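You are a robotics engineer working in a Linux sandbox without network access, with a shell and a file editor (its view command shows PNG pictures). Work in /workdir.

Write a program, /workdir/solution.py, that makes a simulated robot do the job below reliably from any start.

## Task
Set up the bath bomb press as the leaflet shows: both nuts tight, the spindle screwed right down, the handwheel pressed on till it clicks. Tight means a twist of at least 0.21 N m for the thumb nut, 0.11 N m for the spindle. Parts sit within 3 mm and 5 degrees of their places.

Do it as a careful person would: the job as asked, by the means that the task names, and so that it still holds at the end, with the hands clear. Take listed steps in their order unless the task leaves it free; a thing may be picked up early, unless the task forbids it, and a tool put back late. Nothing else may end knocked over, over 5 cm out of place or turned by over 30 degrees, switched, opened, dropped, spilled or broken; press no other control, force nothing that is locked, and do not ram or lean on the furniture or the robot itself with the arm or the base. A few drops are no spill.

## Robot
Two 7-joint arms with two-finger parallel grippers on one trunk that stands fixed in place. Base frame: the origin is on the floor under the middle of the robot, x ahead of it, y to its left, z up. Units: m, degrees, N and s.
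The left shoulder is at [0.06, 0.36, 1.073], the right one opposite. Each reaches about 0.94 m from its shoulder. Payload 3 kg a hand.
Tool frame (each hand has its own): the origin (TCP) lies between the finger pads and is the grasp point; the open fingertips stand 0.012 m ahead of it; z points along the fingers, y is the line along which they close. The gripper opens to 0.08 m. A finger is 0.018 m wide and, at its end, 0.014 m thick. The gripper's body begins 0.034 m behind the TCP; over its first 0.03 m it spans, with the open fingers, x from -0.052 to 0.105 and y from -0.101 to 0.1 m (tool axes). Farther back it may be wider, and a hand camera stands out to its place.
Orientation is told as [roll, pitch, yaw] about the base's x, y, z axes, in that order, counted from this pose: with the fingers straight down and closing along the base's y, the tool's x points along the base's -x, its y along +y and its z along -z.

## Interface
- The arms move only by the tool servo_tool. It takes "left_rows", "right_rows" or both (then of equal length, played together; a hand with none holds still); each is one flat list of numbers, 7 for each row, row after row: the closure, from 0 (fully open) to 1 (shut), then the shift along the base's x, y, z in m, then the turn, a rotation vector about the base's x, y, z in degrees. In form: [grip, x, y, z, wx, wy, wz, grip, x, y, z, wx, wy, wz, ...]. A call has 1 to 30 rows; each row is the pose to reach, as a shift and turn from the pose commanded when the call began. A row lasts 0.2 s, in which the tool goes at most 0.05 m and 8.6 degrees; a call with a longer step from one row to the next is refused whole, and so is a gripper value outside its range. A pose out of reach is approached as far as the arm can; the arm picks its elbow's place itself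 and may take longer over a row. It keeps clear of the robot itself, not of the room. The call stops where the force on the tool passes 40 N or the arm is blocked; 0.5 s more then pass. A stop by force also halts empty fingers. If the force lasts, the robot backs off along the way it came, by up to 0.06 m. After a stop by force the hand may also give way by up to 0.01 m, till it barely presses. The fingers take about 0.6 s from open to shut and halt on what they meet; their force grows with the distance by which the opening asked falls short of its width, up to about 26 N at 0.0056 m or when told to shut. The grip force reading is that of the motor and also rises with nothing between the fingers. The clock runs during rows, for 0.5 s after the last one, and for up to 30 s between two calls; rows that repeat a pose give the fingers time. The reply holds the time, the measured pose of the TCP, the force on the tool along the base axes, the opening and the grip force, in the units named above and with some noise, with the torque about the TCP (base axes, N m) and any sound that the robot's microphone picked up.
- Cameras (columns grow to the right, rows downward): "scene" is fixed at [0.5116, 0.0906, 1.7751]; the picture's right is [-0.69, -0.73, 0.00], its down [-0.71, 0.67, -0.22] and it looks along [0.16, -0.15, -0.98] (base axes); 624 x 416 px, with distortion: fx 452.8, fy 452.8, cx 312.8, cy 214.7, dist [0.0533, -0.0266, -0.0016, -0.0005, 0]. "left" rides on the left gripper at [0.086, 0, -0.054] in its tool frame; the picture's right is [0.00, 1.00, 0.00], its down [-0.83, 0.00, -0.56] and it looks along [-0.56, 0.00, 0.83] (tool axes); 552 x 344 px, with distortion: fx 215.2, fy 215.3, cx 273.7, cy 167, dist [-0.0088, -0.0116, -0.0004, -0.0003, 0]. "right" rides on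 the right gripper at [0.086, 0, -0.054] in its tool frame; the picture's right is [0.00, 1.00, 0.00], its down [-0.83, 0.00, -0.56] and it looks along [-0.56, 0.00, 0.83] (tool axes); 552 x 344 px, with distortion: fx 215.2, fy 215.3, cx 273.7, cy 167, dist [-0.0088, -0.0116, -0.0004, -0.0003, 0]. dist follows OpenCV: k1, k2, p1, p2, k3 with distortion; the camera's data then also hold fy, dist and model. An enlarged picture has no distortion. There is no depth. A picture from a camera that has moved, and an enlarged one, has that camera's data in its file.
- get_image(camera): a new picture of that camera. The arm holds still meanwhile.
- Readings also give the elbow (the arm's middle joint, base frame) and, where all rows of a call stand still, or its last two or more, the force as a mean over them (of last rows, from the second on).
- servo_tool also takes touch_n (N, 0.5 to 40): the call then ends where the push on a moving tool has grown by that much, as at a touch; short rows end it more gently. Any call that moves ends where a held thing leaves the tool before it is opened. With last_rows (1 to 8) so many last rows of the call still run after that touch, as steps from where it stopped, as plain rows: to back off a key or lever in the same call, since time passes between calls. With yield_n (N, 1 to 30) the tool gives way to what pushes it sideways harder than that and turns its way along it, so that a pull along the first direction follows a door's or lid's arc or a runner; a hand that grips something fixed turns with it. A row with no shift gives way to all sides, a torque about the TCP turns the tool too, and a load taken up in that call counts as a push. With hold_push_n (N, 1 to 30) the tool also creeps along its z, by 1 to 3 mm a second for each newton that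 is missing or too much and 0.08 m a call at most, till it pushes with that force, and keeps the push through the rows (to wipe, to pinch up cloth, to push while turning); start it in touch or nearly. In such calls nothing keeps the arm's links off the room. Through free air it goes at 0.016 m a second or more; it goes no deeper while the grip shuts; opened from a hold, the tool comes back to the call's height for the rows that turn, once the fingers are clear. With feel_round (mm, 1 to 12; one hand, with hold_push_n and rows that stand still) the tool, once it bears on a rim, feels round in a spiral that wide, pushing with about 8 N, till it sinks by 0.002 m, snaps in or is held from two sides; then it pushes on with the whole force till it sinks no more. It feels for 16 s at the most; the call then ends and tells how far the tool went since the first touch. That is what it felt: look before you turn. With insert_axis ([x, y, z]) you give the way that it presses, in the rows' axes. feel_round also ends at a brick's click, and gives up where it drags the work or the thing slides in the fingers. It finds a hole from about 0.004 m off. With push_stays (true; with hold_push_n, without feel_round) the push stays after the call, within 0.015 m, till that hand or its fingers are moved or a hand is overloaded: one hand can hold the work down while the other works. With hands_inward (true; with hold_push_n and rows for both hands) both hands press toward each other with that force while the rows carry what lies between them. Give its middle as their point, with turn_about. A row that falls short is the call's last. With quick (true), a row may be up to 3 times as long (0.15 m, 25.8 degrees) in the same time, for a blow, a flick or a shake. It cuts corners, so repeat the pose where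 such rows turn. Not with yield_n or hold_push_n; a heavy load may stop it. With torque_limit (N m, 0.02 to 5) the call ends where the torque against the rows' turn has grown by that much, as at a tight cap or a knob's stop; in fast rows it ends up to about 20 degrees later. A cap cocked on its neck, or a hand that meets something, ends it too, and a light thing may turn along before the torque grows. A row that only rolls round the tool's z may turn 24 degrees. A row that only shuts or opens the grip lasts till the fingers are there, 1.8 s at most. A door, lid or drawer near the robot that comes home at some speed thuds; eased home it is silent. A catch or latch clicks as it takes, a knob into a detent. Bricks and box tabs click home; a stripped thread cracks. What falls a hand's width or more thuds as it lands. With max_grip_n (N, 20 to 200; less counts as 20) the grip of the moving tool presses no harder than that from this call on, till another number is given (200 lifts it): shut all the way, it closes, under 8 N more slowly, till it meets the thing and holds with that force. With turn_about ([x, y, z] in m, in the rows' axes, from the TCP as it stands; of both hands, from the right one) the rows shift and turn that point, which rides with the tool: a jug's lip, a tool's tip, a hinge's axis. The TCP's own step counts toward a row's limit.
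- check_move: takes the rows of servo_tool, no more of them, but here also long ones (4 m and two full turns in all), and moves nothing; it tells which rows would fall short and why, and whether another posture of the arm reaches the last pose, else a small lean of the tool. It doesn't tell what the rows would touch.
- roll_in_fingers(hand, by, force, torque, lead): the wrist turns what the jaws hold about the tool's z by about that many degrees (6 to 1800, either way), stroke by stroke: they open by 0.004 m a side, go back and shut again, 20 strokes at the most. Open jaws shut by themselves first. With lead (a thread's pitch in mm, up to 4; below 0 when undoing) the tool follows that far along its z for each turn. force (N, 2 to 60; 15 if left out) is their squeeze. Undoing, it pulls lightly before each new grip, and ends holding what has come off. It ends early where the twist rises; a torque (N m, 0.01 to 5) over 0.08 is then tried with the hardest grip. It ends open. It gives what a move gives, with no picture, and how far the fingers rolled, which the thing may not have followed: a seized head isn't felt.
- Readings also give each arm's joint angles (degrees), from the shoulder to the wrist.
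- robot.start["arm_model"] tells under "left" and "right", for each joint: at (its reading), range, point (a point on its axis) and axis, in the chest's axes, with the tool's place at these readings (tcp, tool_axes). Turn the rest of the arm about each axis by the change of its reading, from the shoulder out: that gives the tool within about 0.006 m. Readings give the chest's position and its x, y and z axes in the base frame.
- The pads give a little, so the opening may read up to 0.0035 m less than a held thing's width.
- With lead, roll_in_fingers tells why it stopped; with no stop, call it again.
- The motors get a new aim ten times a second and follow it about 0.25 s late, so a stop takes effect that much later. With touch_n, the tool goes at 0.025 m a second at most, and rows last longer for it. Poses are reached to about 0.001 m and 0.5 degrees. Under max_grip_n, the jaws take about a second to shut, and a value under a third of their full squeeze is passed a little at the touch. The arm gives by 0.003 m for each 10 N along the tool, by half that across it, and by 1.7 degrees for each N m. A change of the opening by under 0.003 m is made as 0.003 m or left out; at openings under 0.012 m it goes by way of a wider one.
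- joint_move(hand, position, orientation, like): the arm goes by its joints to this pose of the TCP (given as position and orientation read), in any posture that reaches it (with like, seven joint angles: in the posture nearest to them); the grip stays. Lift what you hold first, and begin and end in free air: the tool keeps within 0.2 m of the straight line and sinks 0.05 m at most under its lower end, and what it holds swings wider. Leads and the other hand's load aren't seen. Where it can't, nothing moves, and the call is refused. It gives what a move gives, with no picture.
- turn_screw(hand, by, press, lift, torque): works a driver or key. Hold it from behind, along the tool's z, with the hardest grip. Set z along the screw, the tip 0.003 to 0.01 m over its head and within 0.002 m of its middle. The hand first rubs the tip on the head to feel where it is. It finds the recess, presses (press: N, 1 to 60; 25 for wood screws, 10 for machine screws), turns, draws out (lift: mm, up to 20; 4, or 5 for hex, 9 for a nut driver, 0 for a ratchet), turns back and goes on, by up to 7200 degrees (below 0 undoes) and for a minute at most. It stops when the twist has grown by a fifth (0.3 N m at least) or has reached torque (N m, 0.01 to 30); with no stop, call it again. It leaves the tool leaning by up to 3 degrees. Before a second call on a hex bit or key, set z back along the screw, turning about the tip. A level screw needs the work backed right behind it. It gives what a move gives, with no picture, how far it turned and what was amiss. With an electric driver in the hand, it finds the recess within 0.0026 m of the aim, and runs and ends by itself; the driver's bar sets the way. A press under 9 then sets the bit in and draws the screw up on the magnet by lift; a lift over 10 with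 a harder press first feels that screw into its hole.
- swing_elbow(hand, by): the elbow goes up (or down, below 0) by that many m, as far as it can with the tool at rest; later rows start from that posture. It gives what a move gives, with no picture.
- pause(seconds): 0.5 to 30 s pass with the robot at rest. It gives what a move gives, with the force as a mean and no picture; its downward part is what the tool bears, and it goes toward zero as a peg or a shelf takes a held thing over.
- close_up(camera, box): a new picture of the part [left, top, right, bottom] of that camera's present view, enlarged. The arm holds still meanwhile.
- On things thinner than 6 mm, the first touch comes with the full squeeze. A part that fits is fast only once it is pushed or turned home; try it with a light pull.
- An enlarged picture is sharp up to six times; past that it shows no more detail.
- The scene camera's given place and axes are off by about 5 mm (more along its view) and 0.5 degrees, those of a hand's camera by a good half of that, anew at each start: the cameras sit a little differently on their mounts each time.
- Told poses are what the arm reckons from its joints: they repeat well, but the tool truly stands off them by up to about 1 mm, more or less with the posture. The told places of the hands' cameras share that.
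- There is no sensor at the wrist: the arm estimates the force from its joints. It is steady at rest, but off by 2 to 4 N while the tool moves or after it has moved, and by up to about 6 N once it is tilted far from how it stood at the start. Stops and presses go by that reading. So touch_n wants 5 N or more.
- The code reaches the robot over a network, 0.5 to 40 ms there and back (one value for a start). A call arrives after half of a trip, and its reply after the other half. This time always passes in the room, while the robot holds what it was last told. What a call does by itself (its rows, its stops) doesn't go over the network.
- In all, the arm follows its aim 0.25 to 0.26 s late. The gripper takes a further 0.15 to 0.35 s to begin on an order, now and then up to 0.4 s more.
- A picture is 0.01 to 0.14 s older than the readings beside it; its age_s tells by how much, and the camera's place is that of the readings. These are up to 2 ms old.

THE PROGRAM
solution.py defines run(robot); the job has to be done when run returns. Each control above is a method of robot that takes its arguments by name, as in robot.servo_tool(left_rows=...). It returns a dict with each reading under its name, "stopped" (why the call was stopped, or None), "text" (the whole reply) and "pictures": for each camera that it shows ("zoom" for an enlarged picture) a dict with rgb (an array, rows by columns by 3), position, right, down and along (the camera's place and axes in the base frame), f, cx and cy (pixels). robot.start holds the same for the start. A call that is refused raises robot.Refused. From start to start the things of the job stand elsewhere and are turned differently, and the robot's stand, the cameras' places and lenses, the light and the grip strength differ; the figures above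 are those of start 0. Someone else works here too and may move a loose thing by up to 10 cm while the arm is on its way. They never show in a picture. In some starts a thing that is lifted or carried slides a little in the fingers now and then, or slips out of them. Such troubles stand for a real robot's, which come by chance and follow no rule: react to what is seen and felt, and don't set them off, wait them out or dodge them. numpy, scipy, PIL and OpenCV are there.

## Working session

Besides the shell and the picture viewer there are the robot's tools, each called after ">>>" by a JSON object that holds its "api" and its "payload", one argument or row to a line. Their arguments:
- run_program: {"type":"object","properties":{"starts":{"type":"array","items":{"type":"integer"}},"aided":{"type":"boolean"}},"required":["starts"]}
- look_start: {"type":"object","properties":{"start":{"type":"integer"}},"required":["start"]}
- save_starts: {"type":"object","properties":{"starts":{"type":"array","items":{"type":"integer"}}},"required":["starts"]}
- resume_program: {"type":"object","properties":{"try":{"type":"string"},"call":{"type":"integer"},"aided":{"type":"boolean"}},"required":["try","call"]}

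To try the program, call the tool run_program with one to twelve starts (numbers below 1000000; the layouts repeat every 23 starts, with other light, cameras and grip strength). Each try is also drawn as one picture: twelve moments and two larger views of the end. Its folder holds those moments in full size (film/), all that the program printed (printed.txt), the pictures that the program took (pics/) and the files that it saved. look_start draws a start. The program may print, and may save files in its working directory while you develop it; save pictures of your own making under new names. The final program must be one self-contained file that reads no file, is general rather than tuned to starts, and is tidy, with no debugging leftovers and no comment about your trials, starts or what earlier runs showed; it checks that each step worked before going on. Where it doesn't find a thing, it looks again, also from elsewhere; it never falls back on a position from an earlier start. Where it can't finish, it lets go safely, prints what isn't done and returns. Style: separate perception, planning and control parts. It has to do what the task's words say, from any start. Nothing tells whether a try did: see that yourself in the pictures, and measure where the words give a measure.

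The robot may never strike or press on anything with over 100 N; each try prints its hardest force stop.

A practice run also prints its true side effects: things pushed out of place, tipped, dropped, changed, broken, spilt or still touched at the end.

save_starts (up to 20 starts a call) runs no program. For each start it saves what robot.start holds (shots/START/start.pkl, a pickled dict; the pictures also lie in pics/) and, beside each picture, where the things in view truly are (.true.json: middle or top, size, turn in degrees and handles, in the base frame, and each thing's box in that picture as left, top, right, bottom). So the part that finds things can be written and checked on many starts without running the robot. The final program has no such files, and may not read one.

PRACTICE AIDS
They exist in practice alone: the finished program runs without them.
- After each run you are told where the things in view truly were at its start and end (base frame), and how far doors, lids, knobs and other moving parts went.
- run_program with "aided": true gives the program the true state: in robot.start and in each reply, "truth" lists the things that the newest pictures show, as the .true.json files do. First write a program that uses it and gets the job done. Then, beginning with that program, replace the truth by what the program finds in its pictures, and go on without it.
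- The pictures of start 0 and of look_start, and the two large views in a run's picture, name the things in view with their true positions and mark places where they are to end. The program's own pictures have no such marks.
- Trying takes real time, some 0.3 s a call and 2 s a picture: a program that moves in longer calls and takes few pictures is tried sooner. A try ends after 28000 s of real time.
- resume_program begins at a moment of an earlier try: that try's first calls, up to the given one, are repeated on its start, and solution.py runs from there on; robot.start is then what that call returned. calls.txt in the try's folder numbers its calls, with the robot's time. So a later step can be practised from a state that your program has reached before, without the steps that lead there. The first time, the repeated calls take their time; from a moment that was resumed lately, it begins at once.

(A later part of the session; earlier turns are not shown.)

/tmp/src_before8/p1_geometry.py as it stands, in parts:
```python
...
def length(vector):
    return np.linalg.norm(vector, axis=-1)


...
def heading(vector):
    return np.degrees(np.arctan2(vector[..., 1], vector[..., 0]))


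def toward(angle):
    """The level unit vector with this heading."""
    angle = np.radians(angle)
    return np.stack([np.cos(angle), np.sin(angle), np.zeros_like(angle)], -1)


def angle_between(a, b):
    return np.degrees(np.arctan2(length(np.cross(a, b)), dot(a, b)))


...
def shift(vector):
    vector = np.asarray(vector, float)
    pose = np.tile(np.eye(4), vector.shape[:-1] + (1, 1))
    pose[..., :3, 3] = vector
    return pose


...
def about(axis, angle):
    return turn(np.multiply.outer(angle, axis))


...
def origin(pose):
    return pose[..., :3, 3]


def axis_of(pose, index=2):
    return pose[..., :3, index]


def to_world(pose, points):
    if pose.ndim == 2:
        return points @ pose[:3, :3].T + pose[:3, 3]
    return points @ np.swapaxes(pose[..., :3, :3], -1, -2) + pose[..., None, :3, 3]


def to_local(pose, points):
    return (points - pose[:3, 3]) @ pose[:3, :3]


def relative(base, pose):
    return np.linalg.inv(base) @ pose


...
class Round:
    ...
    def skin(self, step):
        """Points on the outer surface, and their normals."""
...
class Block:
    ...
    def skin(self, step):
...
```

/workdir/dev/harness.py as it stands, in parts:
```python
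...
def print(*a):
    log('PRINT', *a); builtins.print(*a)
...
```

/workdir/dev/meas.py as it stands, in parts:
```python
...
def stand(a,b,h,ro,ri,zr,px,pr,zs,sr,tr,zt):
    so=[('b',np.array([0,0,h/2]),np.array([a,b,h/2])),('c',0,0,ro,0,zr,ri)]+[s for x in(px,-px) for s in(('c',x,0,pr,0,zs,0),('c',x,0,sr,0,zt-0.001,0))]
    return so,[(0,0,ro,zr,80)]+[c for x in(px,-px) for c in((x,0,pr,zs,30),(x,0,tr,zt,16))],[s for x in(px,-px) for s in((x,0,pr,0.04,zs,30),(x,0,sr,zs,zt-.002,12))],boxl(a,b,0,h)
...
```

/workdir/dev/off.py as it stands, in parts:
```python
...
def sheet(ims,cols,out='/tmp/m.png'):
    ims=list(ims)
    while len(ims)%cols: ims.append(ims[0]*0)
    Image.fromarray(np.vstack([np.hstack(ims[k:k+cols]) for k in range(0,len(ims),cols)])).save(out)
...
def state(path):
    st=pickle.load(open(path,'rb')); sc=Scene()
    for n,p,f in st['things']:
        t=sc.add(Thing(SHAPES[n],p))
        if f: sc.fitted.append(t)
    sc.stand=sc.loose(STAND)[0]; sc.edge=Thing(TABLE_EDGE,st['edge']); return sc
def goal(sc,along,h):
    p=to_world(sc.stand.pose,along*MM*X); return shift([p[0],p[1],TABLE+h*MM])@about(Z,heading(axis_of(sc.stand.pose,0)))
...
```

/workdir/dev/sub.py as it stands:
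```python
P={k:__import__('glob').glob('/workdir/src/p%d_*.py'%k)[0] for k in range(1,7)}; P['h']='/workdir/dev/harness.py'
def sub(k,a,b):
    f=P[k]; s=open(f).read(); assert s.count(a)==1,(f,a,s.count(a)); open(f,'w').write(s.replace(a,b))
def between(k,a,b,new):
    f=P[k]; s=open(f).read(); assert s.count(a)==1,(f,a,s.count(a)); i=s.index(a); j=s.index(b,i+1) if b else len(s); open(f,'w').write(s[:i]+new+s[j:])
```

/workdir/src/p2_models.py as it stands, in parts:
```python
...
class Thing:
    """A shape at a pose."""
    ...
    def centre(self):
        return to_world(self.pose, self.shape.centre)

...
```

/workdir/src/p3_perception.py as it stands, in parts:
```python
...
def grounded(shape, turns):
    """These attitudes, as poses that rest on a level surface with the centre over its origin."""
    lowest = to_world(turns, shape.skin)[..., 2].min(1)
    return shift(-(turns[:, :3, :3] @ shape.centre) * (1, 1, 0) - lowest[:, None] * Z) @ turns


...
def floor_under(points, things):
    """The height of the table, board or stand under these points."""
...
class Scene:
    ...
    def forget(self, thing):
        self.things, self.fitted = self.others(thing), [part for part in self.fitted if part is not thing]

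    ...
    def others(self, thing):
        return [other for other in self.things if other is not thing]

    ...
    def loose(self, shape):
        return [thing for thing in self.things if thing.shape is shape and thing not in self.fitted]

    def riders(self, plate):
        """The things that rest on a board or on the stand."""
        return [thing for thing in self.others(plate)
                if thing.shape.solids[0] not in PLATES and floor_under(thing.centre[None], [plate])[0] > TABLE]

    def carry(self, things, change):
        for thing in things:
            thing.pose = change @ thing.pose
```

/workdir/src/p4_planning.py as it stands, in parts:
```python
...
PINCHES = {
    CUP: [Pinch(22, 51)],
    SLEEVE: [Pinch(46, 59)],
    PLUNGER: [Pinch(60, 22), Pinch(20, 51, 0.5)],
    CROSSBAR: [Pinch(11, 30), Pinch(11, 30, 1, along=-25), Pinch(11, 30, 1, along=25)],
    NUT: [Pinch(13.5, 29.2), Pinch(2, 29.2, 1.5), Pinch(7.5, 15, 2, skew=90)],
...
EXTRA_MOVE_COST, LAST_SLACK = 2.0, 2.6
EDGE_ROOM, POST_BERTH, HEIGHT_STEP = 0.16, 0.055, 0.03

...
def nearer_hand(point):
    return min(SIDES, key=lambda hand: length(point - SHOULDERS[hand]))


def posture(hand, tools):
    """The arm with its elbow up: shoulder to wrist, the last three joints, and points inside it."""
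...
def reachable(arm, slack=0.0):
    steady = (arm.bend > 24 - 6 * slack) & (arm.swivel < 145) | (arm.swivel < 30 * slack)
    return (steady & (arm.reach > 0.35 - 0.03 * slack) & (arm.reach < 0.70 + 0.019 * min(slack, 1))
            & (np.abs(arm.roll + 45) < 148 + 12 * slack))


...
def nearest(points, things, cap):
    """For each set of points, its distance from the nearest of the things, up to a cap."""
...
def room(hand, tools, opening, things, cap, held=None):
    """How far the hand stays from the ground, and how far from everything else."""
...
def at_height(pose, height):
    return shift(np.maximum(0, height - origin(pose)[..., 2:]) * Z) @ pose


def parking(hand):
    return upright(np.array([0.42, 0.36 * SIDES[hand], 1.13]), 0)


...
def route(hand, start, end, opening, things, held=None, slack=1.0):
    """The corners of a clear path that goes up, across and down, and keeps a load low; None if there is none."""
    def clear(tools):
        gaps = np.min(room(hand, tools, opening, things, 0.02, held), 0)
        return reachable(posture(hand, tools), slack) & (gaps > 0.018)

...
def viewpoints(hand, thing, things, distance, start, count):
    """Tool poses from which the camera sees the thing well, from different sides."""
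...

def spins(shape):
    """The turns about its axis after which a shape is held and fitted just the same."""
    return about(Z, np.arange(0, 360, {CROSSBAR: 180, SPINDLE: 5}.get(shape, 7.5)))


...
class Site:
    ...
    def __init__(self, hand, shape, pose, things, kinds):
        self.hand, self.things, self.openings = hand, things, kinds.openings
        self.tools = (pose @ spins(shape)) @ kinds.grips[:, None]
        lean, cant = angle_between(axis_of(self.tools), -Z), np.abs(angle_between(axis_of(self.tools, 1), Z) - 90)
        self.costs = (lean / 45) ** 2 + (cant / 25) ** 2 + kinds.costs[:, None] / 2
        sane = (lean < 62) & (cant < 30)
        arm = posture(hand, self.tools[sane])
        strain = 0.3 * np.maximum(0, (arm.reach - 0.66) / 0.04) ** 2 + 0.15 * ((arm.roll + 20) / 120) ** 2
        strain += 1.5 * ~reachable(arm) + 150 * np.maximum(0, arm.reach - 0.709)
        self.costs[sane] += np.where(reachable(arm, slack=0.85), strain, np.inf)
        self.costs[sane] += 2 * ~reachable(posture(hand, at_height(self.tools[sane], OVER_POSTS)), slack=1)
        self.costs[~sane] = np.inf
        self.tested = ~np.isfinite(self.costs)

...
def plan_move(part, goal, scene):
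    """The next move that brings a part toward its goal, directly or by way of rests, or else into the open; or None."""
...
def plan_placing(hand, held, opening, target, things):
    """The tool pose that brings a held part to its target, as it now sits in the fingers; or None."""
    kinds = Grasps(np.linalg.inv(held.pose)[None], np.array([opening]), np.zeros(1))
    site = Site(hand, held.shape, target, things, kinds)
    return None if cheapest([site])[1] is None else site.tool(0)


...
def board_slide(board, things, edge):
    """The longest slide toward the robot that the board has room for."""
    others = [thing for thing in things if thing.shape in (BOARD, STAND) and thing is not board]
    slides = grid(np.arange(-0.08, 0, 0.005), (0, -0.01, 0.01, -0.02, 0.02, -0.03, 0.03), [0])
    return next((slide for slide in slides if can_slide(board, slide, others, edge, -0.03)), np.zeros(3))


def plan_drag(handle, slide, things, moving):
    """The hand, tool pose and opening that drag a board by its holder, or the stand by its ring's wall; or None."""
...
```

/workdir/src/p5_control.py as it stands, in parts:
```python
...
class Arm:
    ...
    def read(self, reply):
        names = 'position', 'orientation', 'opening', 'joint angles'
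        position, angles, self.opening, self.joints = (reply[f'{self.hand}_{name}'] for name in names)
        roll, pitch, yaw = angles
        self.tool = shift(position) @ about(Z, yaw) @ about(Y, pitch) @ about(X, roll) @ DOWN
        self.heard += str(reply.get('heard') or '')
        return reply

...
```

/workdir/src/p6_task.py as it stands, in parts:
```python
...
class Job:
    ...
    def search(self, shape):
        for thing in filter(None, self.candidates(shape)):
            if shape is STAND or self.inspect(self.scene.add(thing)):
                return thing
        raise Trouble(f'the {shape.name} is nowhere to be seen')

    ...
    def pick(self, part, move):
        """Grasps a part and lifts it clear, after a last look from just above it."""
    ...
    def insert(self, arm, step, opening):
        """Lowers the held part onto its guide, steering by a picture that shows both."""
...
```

>>> {"api": "resume_program", "payload": {
  "try": "055_start20",
  "call": 401,
  "aided": true
}}

```text
start 20: the program ran to its end; ended at 946 s after 5 calls; force stops 0; side effects: press right is still touched; picture: runs/058_start20/film.png
truly, at the start (base frame, m): press stand middle [0.771, 0.132, 0.822], turned 165.0 degrees; pink mold cup middle [0.596, 0.352, 0.756], turned 42.0 degrees; mold sleeve middle [0.766, 0.394, 0.779], turned 164.0 degrees; purple plunger middle [0.872, 0.258, 0.782], turned -177.0 degrees; crossbar middle [0.755, -0.161, 0.768], turned -94.0 degrees; thumb nut middle [0.625, -0.121, 0.749], turned -27.0 degrees; thumb nut middle [0.702, -0.197, 0.757], turned -31.0 degrees; spindle middle [0.883, -0.131, 0.755], turned 6.0 degrees; black handwheel middle [0.816, -0.301, 0.758], turned -15.0 degrees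; parts board middle [0.755, -0.161, 0.765], turned -94.0 degrees; parts board middle [0.747, 0.37, 0.745], turned -90.0 degrees
truly, at the end (base frame, m): press stand middle [0.669, 0.045, 0.822], turned 162.0 degrees; pink mold cup middle [0.67, 0.045, 0.77], turned 79.0 degrees; mold sleeve middle [0.67, 0.044, 0.789], turned 123.0 degrees; purple plunger middle [0.671, 0.045, 0.823], turned 110.0 degrees; crossbar middle [0.669, 0.046, 0.883], turned 161.0 degrees; thumb nut middle [0.601, 0.067, 0.894], turned 26.0 degrees; thumb nut middle [0.737, 0.022, 0.894], turned 8.0 degrees; spindle middle [1.056, -0.116, 0.753], turned -133.0 degrees; black handwheel middle [0.816, -0.301, 0.758], turned -15.0 degrees; parts board middle [0.755, -0.161, 0.765], turned -94.0 degrees; teal washcloth middle [0.955, -0.38, 0.763], its own corners [[0.95, -0.389, 0.743], [1.063, -0.402, 0.745], [1.004, -0.433, 0.776], [0.826, -0.407, 0.743]], 26% lying open; bath bomb press leaflet middle [1.054, 0.124, 0.873], turned -85.0 degrees
truly, parts that move: door turns from 0 (shut) to 100 (open) degrees: 0 at the start, 0 to 0 on the way, 0 at the end
time: 944.2
left_position: [0.4198, 0.3594, 1.1301]
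left_orientation: [-0.2, 0.0, -0.1]
left_wrist_force: [0.2, 0.3, 0.1]
left_ft_torque: [-0.02, 0.21, -0.24]
left_opening: 0.0801
left_grip_force: 0.1
left_joint angles: [-9.6, -36.4, 8.1, 143.9, 5.2, 72.3, -4.8]
left_elbow: [-0.0579, 0.3281, 1.376]
right_position: [0.8371, -0.1106, 0.7847]
right_orientation: [0.1, -22.3, -26.5]
right_wrist_force: [-2.6, 0.5, 1.3]
right_ft_torque: [-0.07, 0.07, 0.06]
right_opening: 0.0369
right_grip_force: 0.0
right_joint angles: [26.4, 66.5, -10.6, 61.4, -11.4, 38.3, 57.9]
right_elbow: [0.3549, -0.2312, 1.125]
right joints allow a turn about the tool's z of: [70.0, -280.0]
chest position: [0.0001, -0.0, 1.073]
chest axes: [[1.0, 0.0, 0.0], [0.0, 1.0, 0.0], [0.0, 0.0, 1.0]]
0 scene [('spindle', [1.056, -0.116, 0.753], 76, -133.0), ('parts board', [0.755, -0.161, 0.765], 0, -94.0)]
0 right [('spindle', [1.056, -0.116, 0.753], 76, -133.0), ('parts board', [0.755, -0.161, 0.765], 0, -94.0)]
time: 945.9
left_position: [0.4198, 0.3594, 1.1301]
left_orientation: [-0.2, 0.0, -0.1]
left_wrist_force: [0.2, 0.3, 0.1]
left_mean force: [0.23, 0.23, 0.08]
left_ft_torque: [-0.02, 0.2, -0.23]
left_opening: 0.0801
left_grip_force: 0.1
left_joint angles: [-9.6, -36.4, 8.1, 143.9, 5.2, 72.3, -4.8]
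left_elbow: [-0.0579, 0.3281, 1.376]
right_position: [0.8369, -0.1108, 0.7844]
right_orientation: [0.0, -22.3, -26.5]
right_wrist_force: [-3.2, 0.6, 1.3]
right_mean force: [-2.63, 0.4, 1.36]
right_ft_torque: [-0.32, -0.04, -0.17]
right_opening: 0.0255
right_grip_force: 38.2
right_joint angles: [26.4, 66.5, -10.7, 61.4, -11.5, 38.4, 58.0]
right_elbow: [0.3551, -0.2301, 1.1239]
right joints allow a turn about the tool's z of: [70.0, -280.0]
chest position: [0.0001, -0.0, 1.073]
chest axes: [[1.0, 0.0, 0.0], [0.0, 1.0, 0.0], [0.0, 0.0, 1.0]]
1 scene [('spindle', [1.056, -0.116, 0.753], 76, -133.0), ('parts board', [0.755, -0.161, 0.765], 0, -94.0)]
1 right [('spindle', [1.056, -0.116, 0.753], 76, -133.0), ('parts board', [0.755, -0.161, 0.765], 0, -94.0)]
```

```bash
cd /workdir && cat > dev/mc3.py <<'E'
"""random placements of any part, whole chain of plans and routes, with jitter after rests"""
import sys; A=sys.argv[1:]; sys.argv=sys.argv[:1]
exec(open('/workdir/dev/off.py').read())
import re
ST={CUP:(0,0,20,14),SLEEVE:(1,0,46,20),PLUNGER:(2,0,77,46),CROSSBAR:(3,0,165,135),NUT:(5,72,165,154.5),SPINDLE:(6,0,152,130),WHEEL:(7,0,184,174)}
def files(n):
    fs={}
    for f in sorted(glob.glob('/workdir/runs/0[4-9]*/state_%d.pkl'%n)): fs[int(re.search(r'start(\d+)',f).group(1))%23]=f
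    return fs
def drop(sc,shape,xy,yaw,tilt):
    pose=shift([*xy,TABLE])@grounded(shape,(about(Z,yaw)@about(Y,tilt))[None])[0]
    pts=to_world(pose,shape.skin); low=pts[pts[:,2]<TABLE+9*MM]
    pose=shift((floor_under(low,sc.things).max()-TABLE)*Z)@pose
    if nearest(to_world(pose,shape.skin),sc.things,0.01)<-0.3*MM: return None
    if to_local(sc.edge.pose,to_world(pose,shape.centre))[0]<0.02: return None
    return Thing(shape,pose)
def chain(sc,p,rng):
    n,along,entry,rest=ST[p.shape]; out=[]; home=None
    for _ in range(5):
        hand=nearer_hand(p.centre); cur=parking(hand)
        for v in viewpoints(hand,p,sc.things,0.17,cur,2):
            if route(hand,cur,v,0.06,sc.things) is None: return False,out+['NOVIEWROUTE']
            cur=v
        g=goal(sc,along,rest); m=plan_move(p,g,sc)
        out.append('none' if m is None else '%s%.1f w%.0f l%.0f%s'%(m.hand[0],m.cost,m.width*1e3,angle_between(axis_of(m.pick),-Z),'F' if m.final else ''))
        if (m is None or m.cost>7) and home is None and sc.loose(HOLDER) and length(p.centre-sc.loose(RAILS)[0].centre)<0.22:
            h=sc.loose(HOLDER)[0]; b=min(sc.loose(BOARD),key=lambda b:length(b.centre-h.centre))
            s=board_slide(b,sc.things,sc.edge); mv=[b,*sc.riders(b)]
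            if length(s)>0.01 and plan_drag(h,s,sc.things,mv): home=1; sc.carry(mv,shift(s)); out.append('drag'); continue
        if m is None: return False,out
        if m.hand!=hand: cur=parking(m.hand)
        if route(m.hand,cur,m.pick@shift(-APPROACH*Z),m.opening,sc.things) is None: return False,out+['NOROUTE']
        held=Thing(p.shape,m.twist@relative(m.pick,p.pose)); others=sc.others(p)
        t=plan_placing(m.hand,held,m.opening,m.target,others)
        if t is None: return False,out+['NOPLACE']
        up=shift(((entry+15-rest)*MM if m.final else 0.025)*Z)@t
        if route(m.hand,shift(0.05*Z)@m.pick,up,m.width,others,held) is None: return False,out+['NOCARRY']
        if m.final: return True,out
        sc.forget(p); q=None; c=to_world(m.target,p.shape.centre); k=0
        while q is None and k<20: k+=1; q=drop(sc,p.shape,c[:2]+rng.normal(size=2)*0.012,heading(axis_of(m.target))+rng.normal()*8,angle_between(axis_of(m.target),Z))
        p=sc.add(q or Thing(p.shape,m.target))
        if route(m.hand,t@shift(-APPROACH*Z),parking(m.hand),0.06,sc.things) is None: return False,out+['NOEXIT']
    return False,out
def case(shape,seed):
    rng=np.random.default_rng(seed); fs=files(ST[shape][0])
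    while True:
        k=rng.choice(sorted(fs)); sc=state(fs[k]); L=sc.loose(shape)
        if not L or not sc.loose(WALL): continue
        c=L[0].centre; sc.forget(L[0])
        if rng.random()<0.5: xy=c[:2]+rng.uniform(0,0.1)*toward(rng.uniform(0,360))[:2]; tilt=shape.tilts[0]
        else:
            xy=(c+(sc.stand.centre-c)*rng.random())[:2]+rng.normal(size=2)*0.04
            tilt=rng.choice({CUP:[0,90,180],SLEEVE:[0,90],PLUNGER:[0,90],CROSSBAR:[0],NUT:[0,102,180],SPINDLE:[90,76],WHEEL:[0,97,180]}[shape])
        yaw=rng.uniform(-180,180); p=drop(sc,shape,xy,yaw,tilt)
        if p and min(length((p.centre-s)[:2]) for s in SHOULDERS.values())<0.88: return k,sc,sc.add(p),rng,'%s L%d %s y%.0f t%d'%(shape.name,k,p.centre.round(3),yaw,tilt)
if A:
    for seed in range(int(A[0]),int(A[1])):
        shape=[SPINDLE,NUT,WHEEL,SPINDLE,CUP,SPINDLE,SLEEVE,NUT,PLUNGER,WHEEL,CROSSBAR][seed%11]
        k,sc,p,rng,txt=case(shape,seed); t=time.time(); d=min(length((p.centre-s)[:2]) for s in SHOULDERS.values())
        ok,out=chain(sc,p,rng); print('ok  ' if ok else 'FAIL',seed,txt,'d%.2f'%d,' | '.join(out),'%.0fs'%(time.time()-t),flush=True)
E
(timeout 3000 python dev/mc3.py 0 165 > /tmp/mc3a.txt 2>&1 &) ; (timeout 3000 python dev/mc3.py 165 330 > /tmp/mc3b.txt 2>&1 &); sleep 45; cat /tmp/mc3a.txt /tmp/mc3b.txt
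```

```text
ok   0 spindle L14 [ 0.88  -0.241  0.763] y113 t90 d0.83 r2.7 w11 l20 | r2.7 w28 l30F 17s
ok   1 thumb nut L8 [ 0.648 -0.153  0.766] y-28 t102 d0.62 r3.0 w29 l42F 1s
ok   2 handwheel L14 [ 0.934 -0.314  0.753] y36 t0 d0.88 r4.5 w54 l38F 1s
ok   3 spindle L13 [ 0.839 -0.291  0.763] y-146 t90 d0.78 r1.0 w11 l7 | r2.4 w28 l45F 15s
ok   165 spindle L3 [ 0.828 -0.137  0.752] y-122 t76 d0.80 r5.0 w32 l32 | r2.8 w28 l45F 29s
ok   166 thumb nut L15 [ 0.661 -0.215  0.757] y159 t0 d0.62 r0.0 w29 l0F 1s
ok   167 handwheel L13 [ 0.798 -0.182  0.763] y-44 t0 d0.76 r0.1 w54 l0F 1s
```

>>> {"api": "resume_program", "payload": {
  "try": "055_start20",
  "call": 398,
  "aided": true
}}

```text
start 20: the program ran to its end; ended at 942 s after 5 calls; force stops 0; side effects: none; picture: runs/059_start20/film.png
truly, at the start (base frame, m): press stand middle [0.771, 0.132, 0.822], turned 165.0 degrees; pink mold cup middle [0.596, 0.352, 0.756], turned 42.0 degrees; mold sleeve middle [0.766, 0.394, 0.779], turned 164.0 degrees; purple plunger middle [0.872, 0.258, 0.782], turned -177.0 degrees; crossbar middle [0.755, -0.161, 0.768], turned -94.0 degrees; thumb nut middle [0.625, -0.121, 0.749], turned -27.0 degrees; thumb nut middle [0.702, -0.197, 0.757], turned -31.0 degrees; spindle middle [0.883, -0.131, 0.755], turned 6.0 degrees; black handwheel middle [0.816, -0.301, 0.758], turned -15.0 degrees; parts board middle [0.755, -0.161, 0.765], turned -94.0 degrees; parts board middle [0.747, 0.37, 0.745], turned -90.0 degrees
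truly, at the end (base frame, m): press stand middle [0.669, 0.045, 0.822], turned 162.0 degrees; pink mold cup middle [0.67, 0.045, 0.77], turned 79.0 degrees; mold sleeve middle [0.67, 0.044, 0.789], turned 123.0 degrees; purple plunger middle [0.671, 0.045, 0.823], turned 110.0 degrees; crossbar middle [0.669, 0.046, 0.883], turned 161.0 degrees; thumb nut middle [0.601, 0.067, 0.894], turned 26.0 degrees; thumb nut middle [0.737, 0.022, 0.894], turned 8.0 degrees; spindle middle [1.056, -0.116, 0.753], turned -133.0 degrees; black handwheel middle [0.816, -0.301, 0.758], turned -15.0 degrees; parts board middle [0.755, -0.161, 0.765], turned -94.0 degrees; teal washcloth middle [0.955, -0.38, 0.763], its own corners [[0.95, -0.389, 0.743], [1.063, -0.402, 0.745], [1.004, -0.433, 0.776], [0.826, -0.407, 0.743]], 26% lying open; bath bomb press leaflet middle [1.054, 0.124, 0.873], turned -85.0 degrees
truly, parts that move: door turns from 0 (shut) to 100 (open) degrees: 0 at the start, 0 to 0 on the way, 0 at the end
time: 939.6
left_position: [0.4197, 0.3594, 1.1302]
left_orientation: [-0.2, 0.0, -0.1]
left_wrist_force: [-0.1, 0.4, 0.1]
left_ft_torque: [0.0, 0.2, -0.21]
left_opening: 0.0801
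left_grip_force: 0.1
left_joint angles: [-9.6, -36.4, 8.1, 143.9, 5.2, 72.3, -4.8]
left_elbow: [-0.0579, 0.3281, 1.376]
right_position: [0.8305, -0.1067, 0.8282]
right_orientation: [-0.2, -22.7, -26.9]
right_wrist_force: [-2.4, -0.1, 2.1]
right_ft_torque: [0.03, -0.07, 0.09]
right_opening: 0.0369
right_grip_force: 0.0
right_joint angles: [27.8, 60.2, -11.3, 66.6, -12.1, 39.7, 58.7]
right_elbow: [0.3459, -0.2282, 1.16]
right joints allow a turn about the tool's z of: [80.0, -280.0]
chest position: [0.0, -0.0, 1.073]
chest axes: [[1.0, 0.0, 0.0001], [0.0, 1.0, 0.0], [-0.0001, 0.0, 1.0]]
0 scene [('spindle', [0.895, -0.136, 0.756], 94, 85.0), ('parts board', [0.755, -0.161, 0.765], 0, -94.0)]
0 right [('spindle', [0.912, -0.143, 0.754], 90, -124.0), ('parts board', [0.755, -0.161, 0.765], 0, -94.0)]
time: 941.5
left_position: [0.4198, 0.3594, 1.1301]
left_orientation: [-0.2, 0.0, -0.1]
left_wrist_force: [0.0, 0.3, -0.1]
left_mean force: [-0.02, 0.32, -0.03]
left_ft_torque: [0.0, 0.21, -0.21]
left_opening: 0.0801
left_grip_force: 0.1
left_joint angles: [-9.6, -36.4, 8.1, 143.9, 5.2, 72.3, -4.8]
left_elbow: [-0.0579, 0.3281, 1.376]
right_position: [0.8303, -0.1066, 0.8274]
right_orientation: [-0.2, -22.7, -26.9]
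right_wrist_force: [-2.7, -0.2, 1.7]
right_mean force: [-2.72, -0.31, 1.71]
right_ft_torque: [0.07, -0.11, 0.1]
right_opening: 0.0
right_grip_force: 29.2
right_joint angles: [27.8, 60.2, -11.2, 66.6, -12.1, 39.7, 58.7]
right_elbow: [0.3459, -0.2282, 1.16]
right joints allow a turn about the tool's z of: [80.0, -280.0]
chest position: [0.0001, -0.0, 1.073]
chest axes: [[1.0, 0.0, 0.0], [0.0, 1.0, 0.0], [0.0, 0.0, 1.0]]
1 scene [('spindle', [1.056, -0.116, 0.753], 76, -133.0), ('parts board', [0.755, -0.161, 0.765], 0, -94.0)]
1 right [('spindle', [1.056, -0.116, 0.753], 76, -133.0), ('parts board', [0.755, -0.161, 0.765], 0, -94.0)]
```

```bash
sleep 500; cat /tmp/mc3a.txt /tmp/mc3b.txt | wc -l; grep -hv "^ok" /tmp/mc3a.txt /tmp/mc3b.txt; pgrep -f mc3.py
```

```text
330
FAIL 4 cup L12 [ 0.699 -0.073  0.768] y-44 t180 d0.70 r1.2 w51 l7 | l4.8 w51 l15 | none 30s
FAIL 15 cup L15 [0.597 0.173 0.756] y-127 t180 d0.57 l0.6 w51 l7 | none 19s
FAIL 27 spindle L11 [ 0.929 -0.26   0.752] y-35 t76 d0.87 r5.6 w32 l35 | r2.4 w28 l45F | NOROUTE 26s
FAIL 28 sleeve L11 [0.734 0.095 0.782] y-61 t90 d0.72 none 0s
FAIL 37 cup L2 [0.64  0.212 0.765] y-18 t180 d0.60 l0.5 w51 l0 | l0.5 w51 l0 | l1.7 w51 l23 | l3.7 w51 l23 | l1.7 w51 l23 40s
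FAIL 68 handwheel L8 [ 0.728 -0.023  0.779] y69 t97 d0.75 none | drag | none 9s
FAIL 81 cup L7 [0.675 0.153 0.756] y150 t180 d0.65 l0.5 w51 l0 | l0.5 w51 l0 | l1.1 w51 l15 | l1.6 w51 l23 | l1.1 w51 l15 43s
FAIL 93 spindle L20 [ 0.812 -0.027  0.752] y-160 t76 d0.82 none | drag | none 12s
FAIL 95 thumb nut L7 [ 0.681 -0.232  0.766] y-8 t102 d0.63 r5.7 w29 l43F | NOROUTE 3s
FAIL 140 plunger L10 [ 0.861 -0.083  0.765] y21 t90 d0.85 none 0s
FAIL 158 cup L7 [0.604 0.162 0.756] y175 t180 d0.58 l0.5 w51 l0 | l0.5 w51 l0 | l1.1 w51 l15 | l1.3 w51 l15 | l1.1 w51 l15 43s
FAIL 170 spindle L13 [0.85  0.013 0.752] y170 t76 d0.86 none 2s
FAIL 188 thumb nut L7 [0.733 0.028 0.76 ] y-24 t0 d0.75 none 7s
FAIL 191 cup L1 [0.582 0.299 0.756] y67 t180 d0.53 l0.6 w51 l7 | l0.5 w51 l0 | l0.9 w51 l7 | r0.5 w51 l0 | r0.6 w51 l0 54s
FAIL 197 crossbar L13 [ 0.673 -0.047  0.76 ] y138 t0 d0.69 none 0s
FAIL 230 crossbar L1 [ 0.785 -0.187  0.758] y-3 t0 d0.75 none | drag | none 1s
FAIL 241 crossbar L2 [ 0.694 -0.077  0.76 ] y14 t0 d0.69 none | drag | none 1s
FAIL 252 crossbar L14 [ 0.719 -0.076  0.76 ] y21 t0 d0.72 none | drag | none 1s
FAIL 254 thumb nut L4 [ 0.659 -0.118  0.768] y-9 t102 d0.65 none | drag | none 9s
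FAIL 257 cup L12 [0.626 0.088 0.756] y-56 t180 d0.63 l0.5 w51 l0 | none 21s
FAIL 285 crossbar L15 [ 0.687 -0.305  0.758] y27 t0 d0.63 none | drag | none 1s
FAIL 308 spindle L10 [ 0.741 -0.111  0.765] y-153 t76 d0.73 none 36s
```

```bash
cd /workdir && python - <<'E'
import sys; sys.path.insert(0,'dev')
from sub import *
sub(4,"    CUP: [Pinch(22, 51)],","    CUP: [Pinch(22, 51), Pinch(9, 51, 1.5)],")
sub(4,"    CROSSBAR: [Pinch(11, 30), Pinch(11, 30, 1, along=-25), Pinch(11, 30, 1, along=25)],",
      "    CROSSBAR: [Pinch(11, 30, (along / 25) ** 2, along=along) for along in (0, -25, 25, -50, 50)],")
sub(4,"""        self.hand, self.things, self.openings = hand, things, kinds.openings
""","""        self.hand, self.things, self.openings = hand, with_berth(things), kinds.openings
""")
sub(4,"""def spins(shape):""",'''def with_berth(things):
    """The things, with the wall moved in: no path leads over it, so a goal has to keep a path's distance from it."""
    return [Thing(WALL, thing.pose @ shift(PATH_GAP * Y)) if thing.shape is WALL else thing for thing in things]


def spins(shape):''')
sub(4,"(gaps > 0.018)","(gaps > PATH_GAP)")
sub(4,"EDGE_ROOM, POST_BERTH, HEIGHT_STEP = 0.16, 0.055, 0.03","EDGE_ROOM, POST_BERTH, PATH_GAP, HEIGHT_STEP = 0.16, 0.055, 0.018, 0.03")
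E
python - <<'E'
s=open('/workdir/dev/mc3.py').read()
s=s.replace("for seed in range(int(A[0]),int(A[1])):","for seed in (range(int(A[0]),int(A[1])) if len(A)==2 else map(int,A[0].split(','))):")
open('/workdir/dev/mc3.py','w').write(s)
E
python dev/mc3.py 4,15,27,37,81,95,158 > /tmp/a.txt & python dev/mc3.py 191,197,230,241,252,257,285 > /tmp/b.txt; wait; cat /tmp/a.txt /tmp/b.txt
```

```text
ok   4 cup L12 [ 0.699 -0.073  0.768] y-44 t180 d0.70 r1.2 w51 l7 | l7.6 w51 l60 | drag | l4.7 w51 l30 | l4.5 w51 l31F 44s
ok   15 cup L15 [0.597 0.173 0.756] y-127 t180 d0.57 l4.6 w51 l30 | l0.0 w51 l0 | l0.0 w51 l0 | l4.2 w51 l33F 28s
ok   27 spindle L11 [ 0.929 -0.26   0.752] y-35 t76 d0.87 r5.6 w32 l35 | r2.4 w28 l37F 26s
ok   37 cup L2 [0.64  0.212 0.765] y-18 t180 d0.60 l4.8 w51 l60 | r4.6 w51 l37F 14s
ok   81 cup L7 [0.675 0.153 0.756] y150 t180 d0.65 l6.5 w51 l30 | l5.6 w51 l33F 14s
FAIL 95 thumb nut L7 [ 0.681 -0.232  0.766] y-8 t102 d0.63 r5.7 w29 l43F | NOROUTE 3s
ok   158 cup L7 [0.604 0.162 0.756] y175 t180 d0.58 l6.4 w51 l30 | l3.5 w51 l30F 12s
ok   191 cup L1 [0.582 0.299 0.756] y67 t180 d0.53 l4.5 w51 l30 | l3.5 w51 l30F 13s
FAIL 197 crossbar L13 [ 0.673 -0.047  0.76 ] y138 t0 d0.69 none 1s
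FAIL 230 crossbar L1 [ 0.785 -0.187  0.758] y-3 t0 d0.75 none | drag | none 1s
ok   241 crossbar L2 [ 0.694 -0.077  0.76 ] y14 t0 d0.69 r5.1 w30 l7F 1s
ok   252 crossbar L14 [ 0.719 -0.076  0.76 ] y21 t0 d0.72 r4.2 w30 l0F 1s
ok   257 cup L12 [0.626 0.088 0.756] y-56 t180 d0.63 l7.1 w51 l52 | l5.6 w51 l33F 19s
ok   285 crossbar L15 [ 0.687 -0.305  0.758] y27 t0 d0.63 r4.9 w30 l0F 0s
```

```bash
cd /workdir && cat > /tmp/c95.py <<'E'
import sys; sys.argv=sys.argv[:1]
exec(open('/workdir/dev/mc3.py').read())
k,sc,p,rng,txt=case(NUT,95); print(txt,origin(sc.loose(WALL)[0].pose))
m=plan_move(p,goal(sc,72,154.5),sc); a=m.pick@shift(-APPROACH*Z); P=posture(m.hand,a)
print(origin(a),axis_of(a),'reach %.3f swivel %.0f bend %.0f roll %.0f'%P[:4])
cur=viewpoints('right',p,sc.things,0.17,parking('right'),2)[-1]; print(origin(cur),axis_of(cur),posture('right',cur)[:4])
print('from parking',route('right',parking('right'),a,m.opening,sc.things) is not None)
for h in (0.9,1.0,1.1):
    T=leg('right',at_height(cur,h),at_height(a,h),0.02)
    print(h,(np.min(room('right',T,m.opening,sc.things,0.05),0)*1e3).round(),reachable(posture('right',T),2.6)*1)
from PIL import ImageDraw
ims=[]
for seed in (28,68,93,140,170,188,197,230,254,308):
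    shape=[SPINDLE,NUT,WHEEL,SPINDLE,CUP,SPINDLE,SLEEVE,NUT,PLUNGER,WHEEL,CROSSBAR][seed%11]
    k,sc,p,rng,txt=case(shape,seed); im=Image.new('RGB',(360,360),'white'); d=ImageDraw.Draw(im)
    for t in sc.things:
        for so in t.shape.solids:
            for q in to_world(t.pose,so.skin(0.006 if t.shape.radius<0.15 else 0.02)[0]):
                u=(180-(q[1]-p.centre[1])*1000,180-(q[0]-p.centre[0])*1000); d.point(u,'red' if t is p else 'black' if q[2]>0.765 else 'grey')
    d.text((2,2),'%d %s'%(seed,shape.name),fill='blue'); ims.append(np.array(im))
sheet(ims,5)
E
python /tmp/c95.py
```

```text
thumb nut L7 [ 0.681 -0.232  0.766] y-8 t102 [ 0.5476 -0.588   0.74  ]
[ 0.7185 -0.2434  0.8004] [-0.644   0.209  -0.7359] reach 0.730 swivel 6 bend 112 roll 12
[ 0.6905 -0.2484  0.8455] [ 0.  0. -1.] (np.float64(0.5526876433290243), np.float64(1.5902773407367065e-15), np.float64(40.1877547326608), np.float64(-109.96638211612019))
from parking False
0.9 [50. 50. 50. 50. 50. 50. 50. 50. 50. 50. 50. 50. 50. 50. 50. 50. 50. 50. 50. 50. 50. 50. 50. 50. 50. 50.] [1 1 1 1 1 1 1 1 1 1 1 1 1 1 1 1 1 1 1 1 1 1 1 1 0 0]
1.0 [50. 50. 50. 50. 50. 50. 50. 50. 50. 50. 50. 50. 50. 50. 50. 50. 50. 50. 50. 50. 50. 50. 50. 50. 50. 50.] [1 1 1 1 1 1 1 1 1 1 1 1 1 1 1 1 1 1 1 1 1 1 0 0 0 0]
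1.1 [50. 50. 50. 50. 50. 50. 50. 50. 50. 50. 50. 50. 50. 50. 50. 50. 50. 50. 50. 50. 50.] [1 1 1 1 1 1 1 1 1 1 1 1 1 1 0 0 0 0 0 0 0]
```

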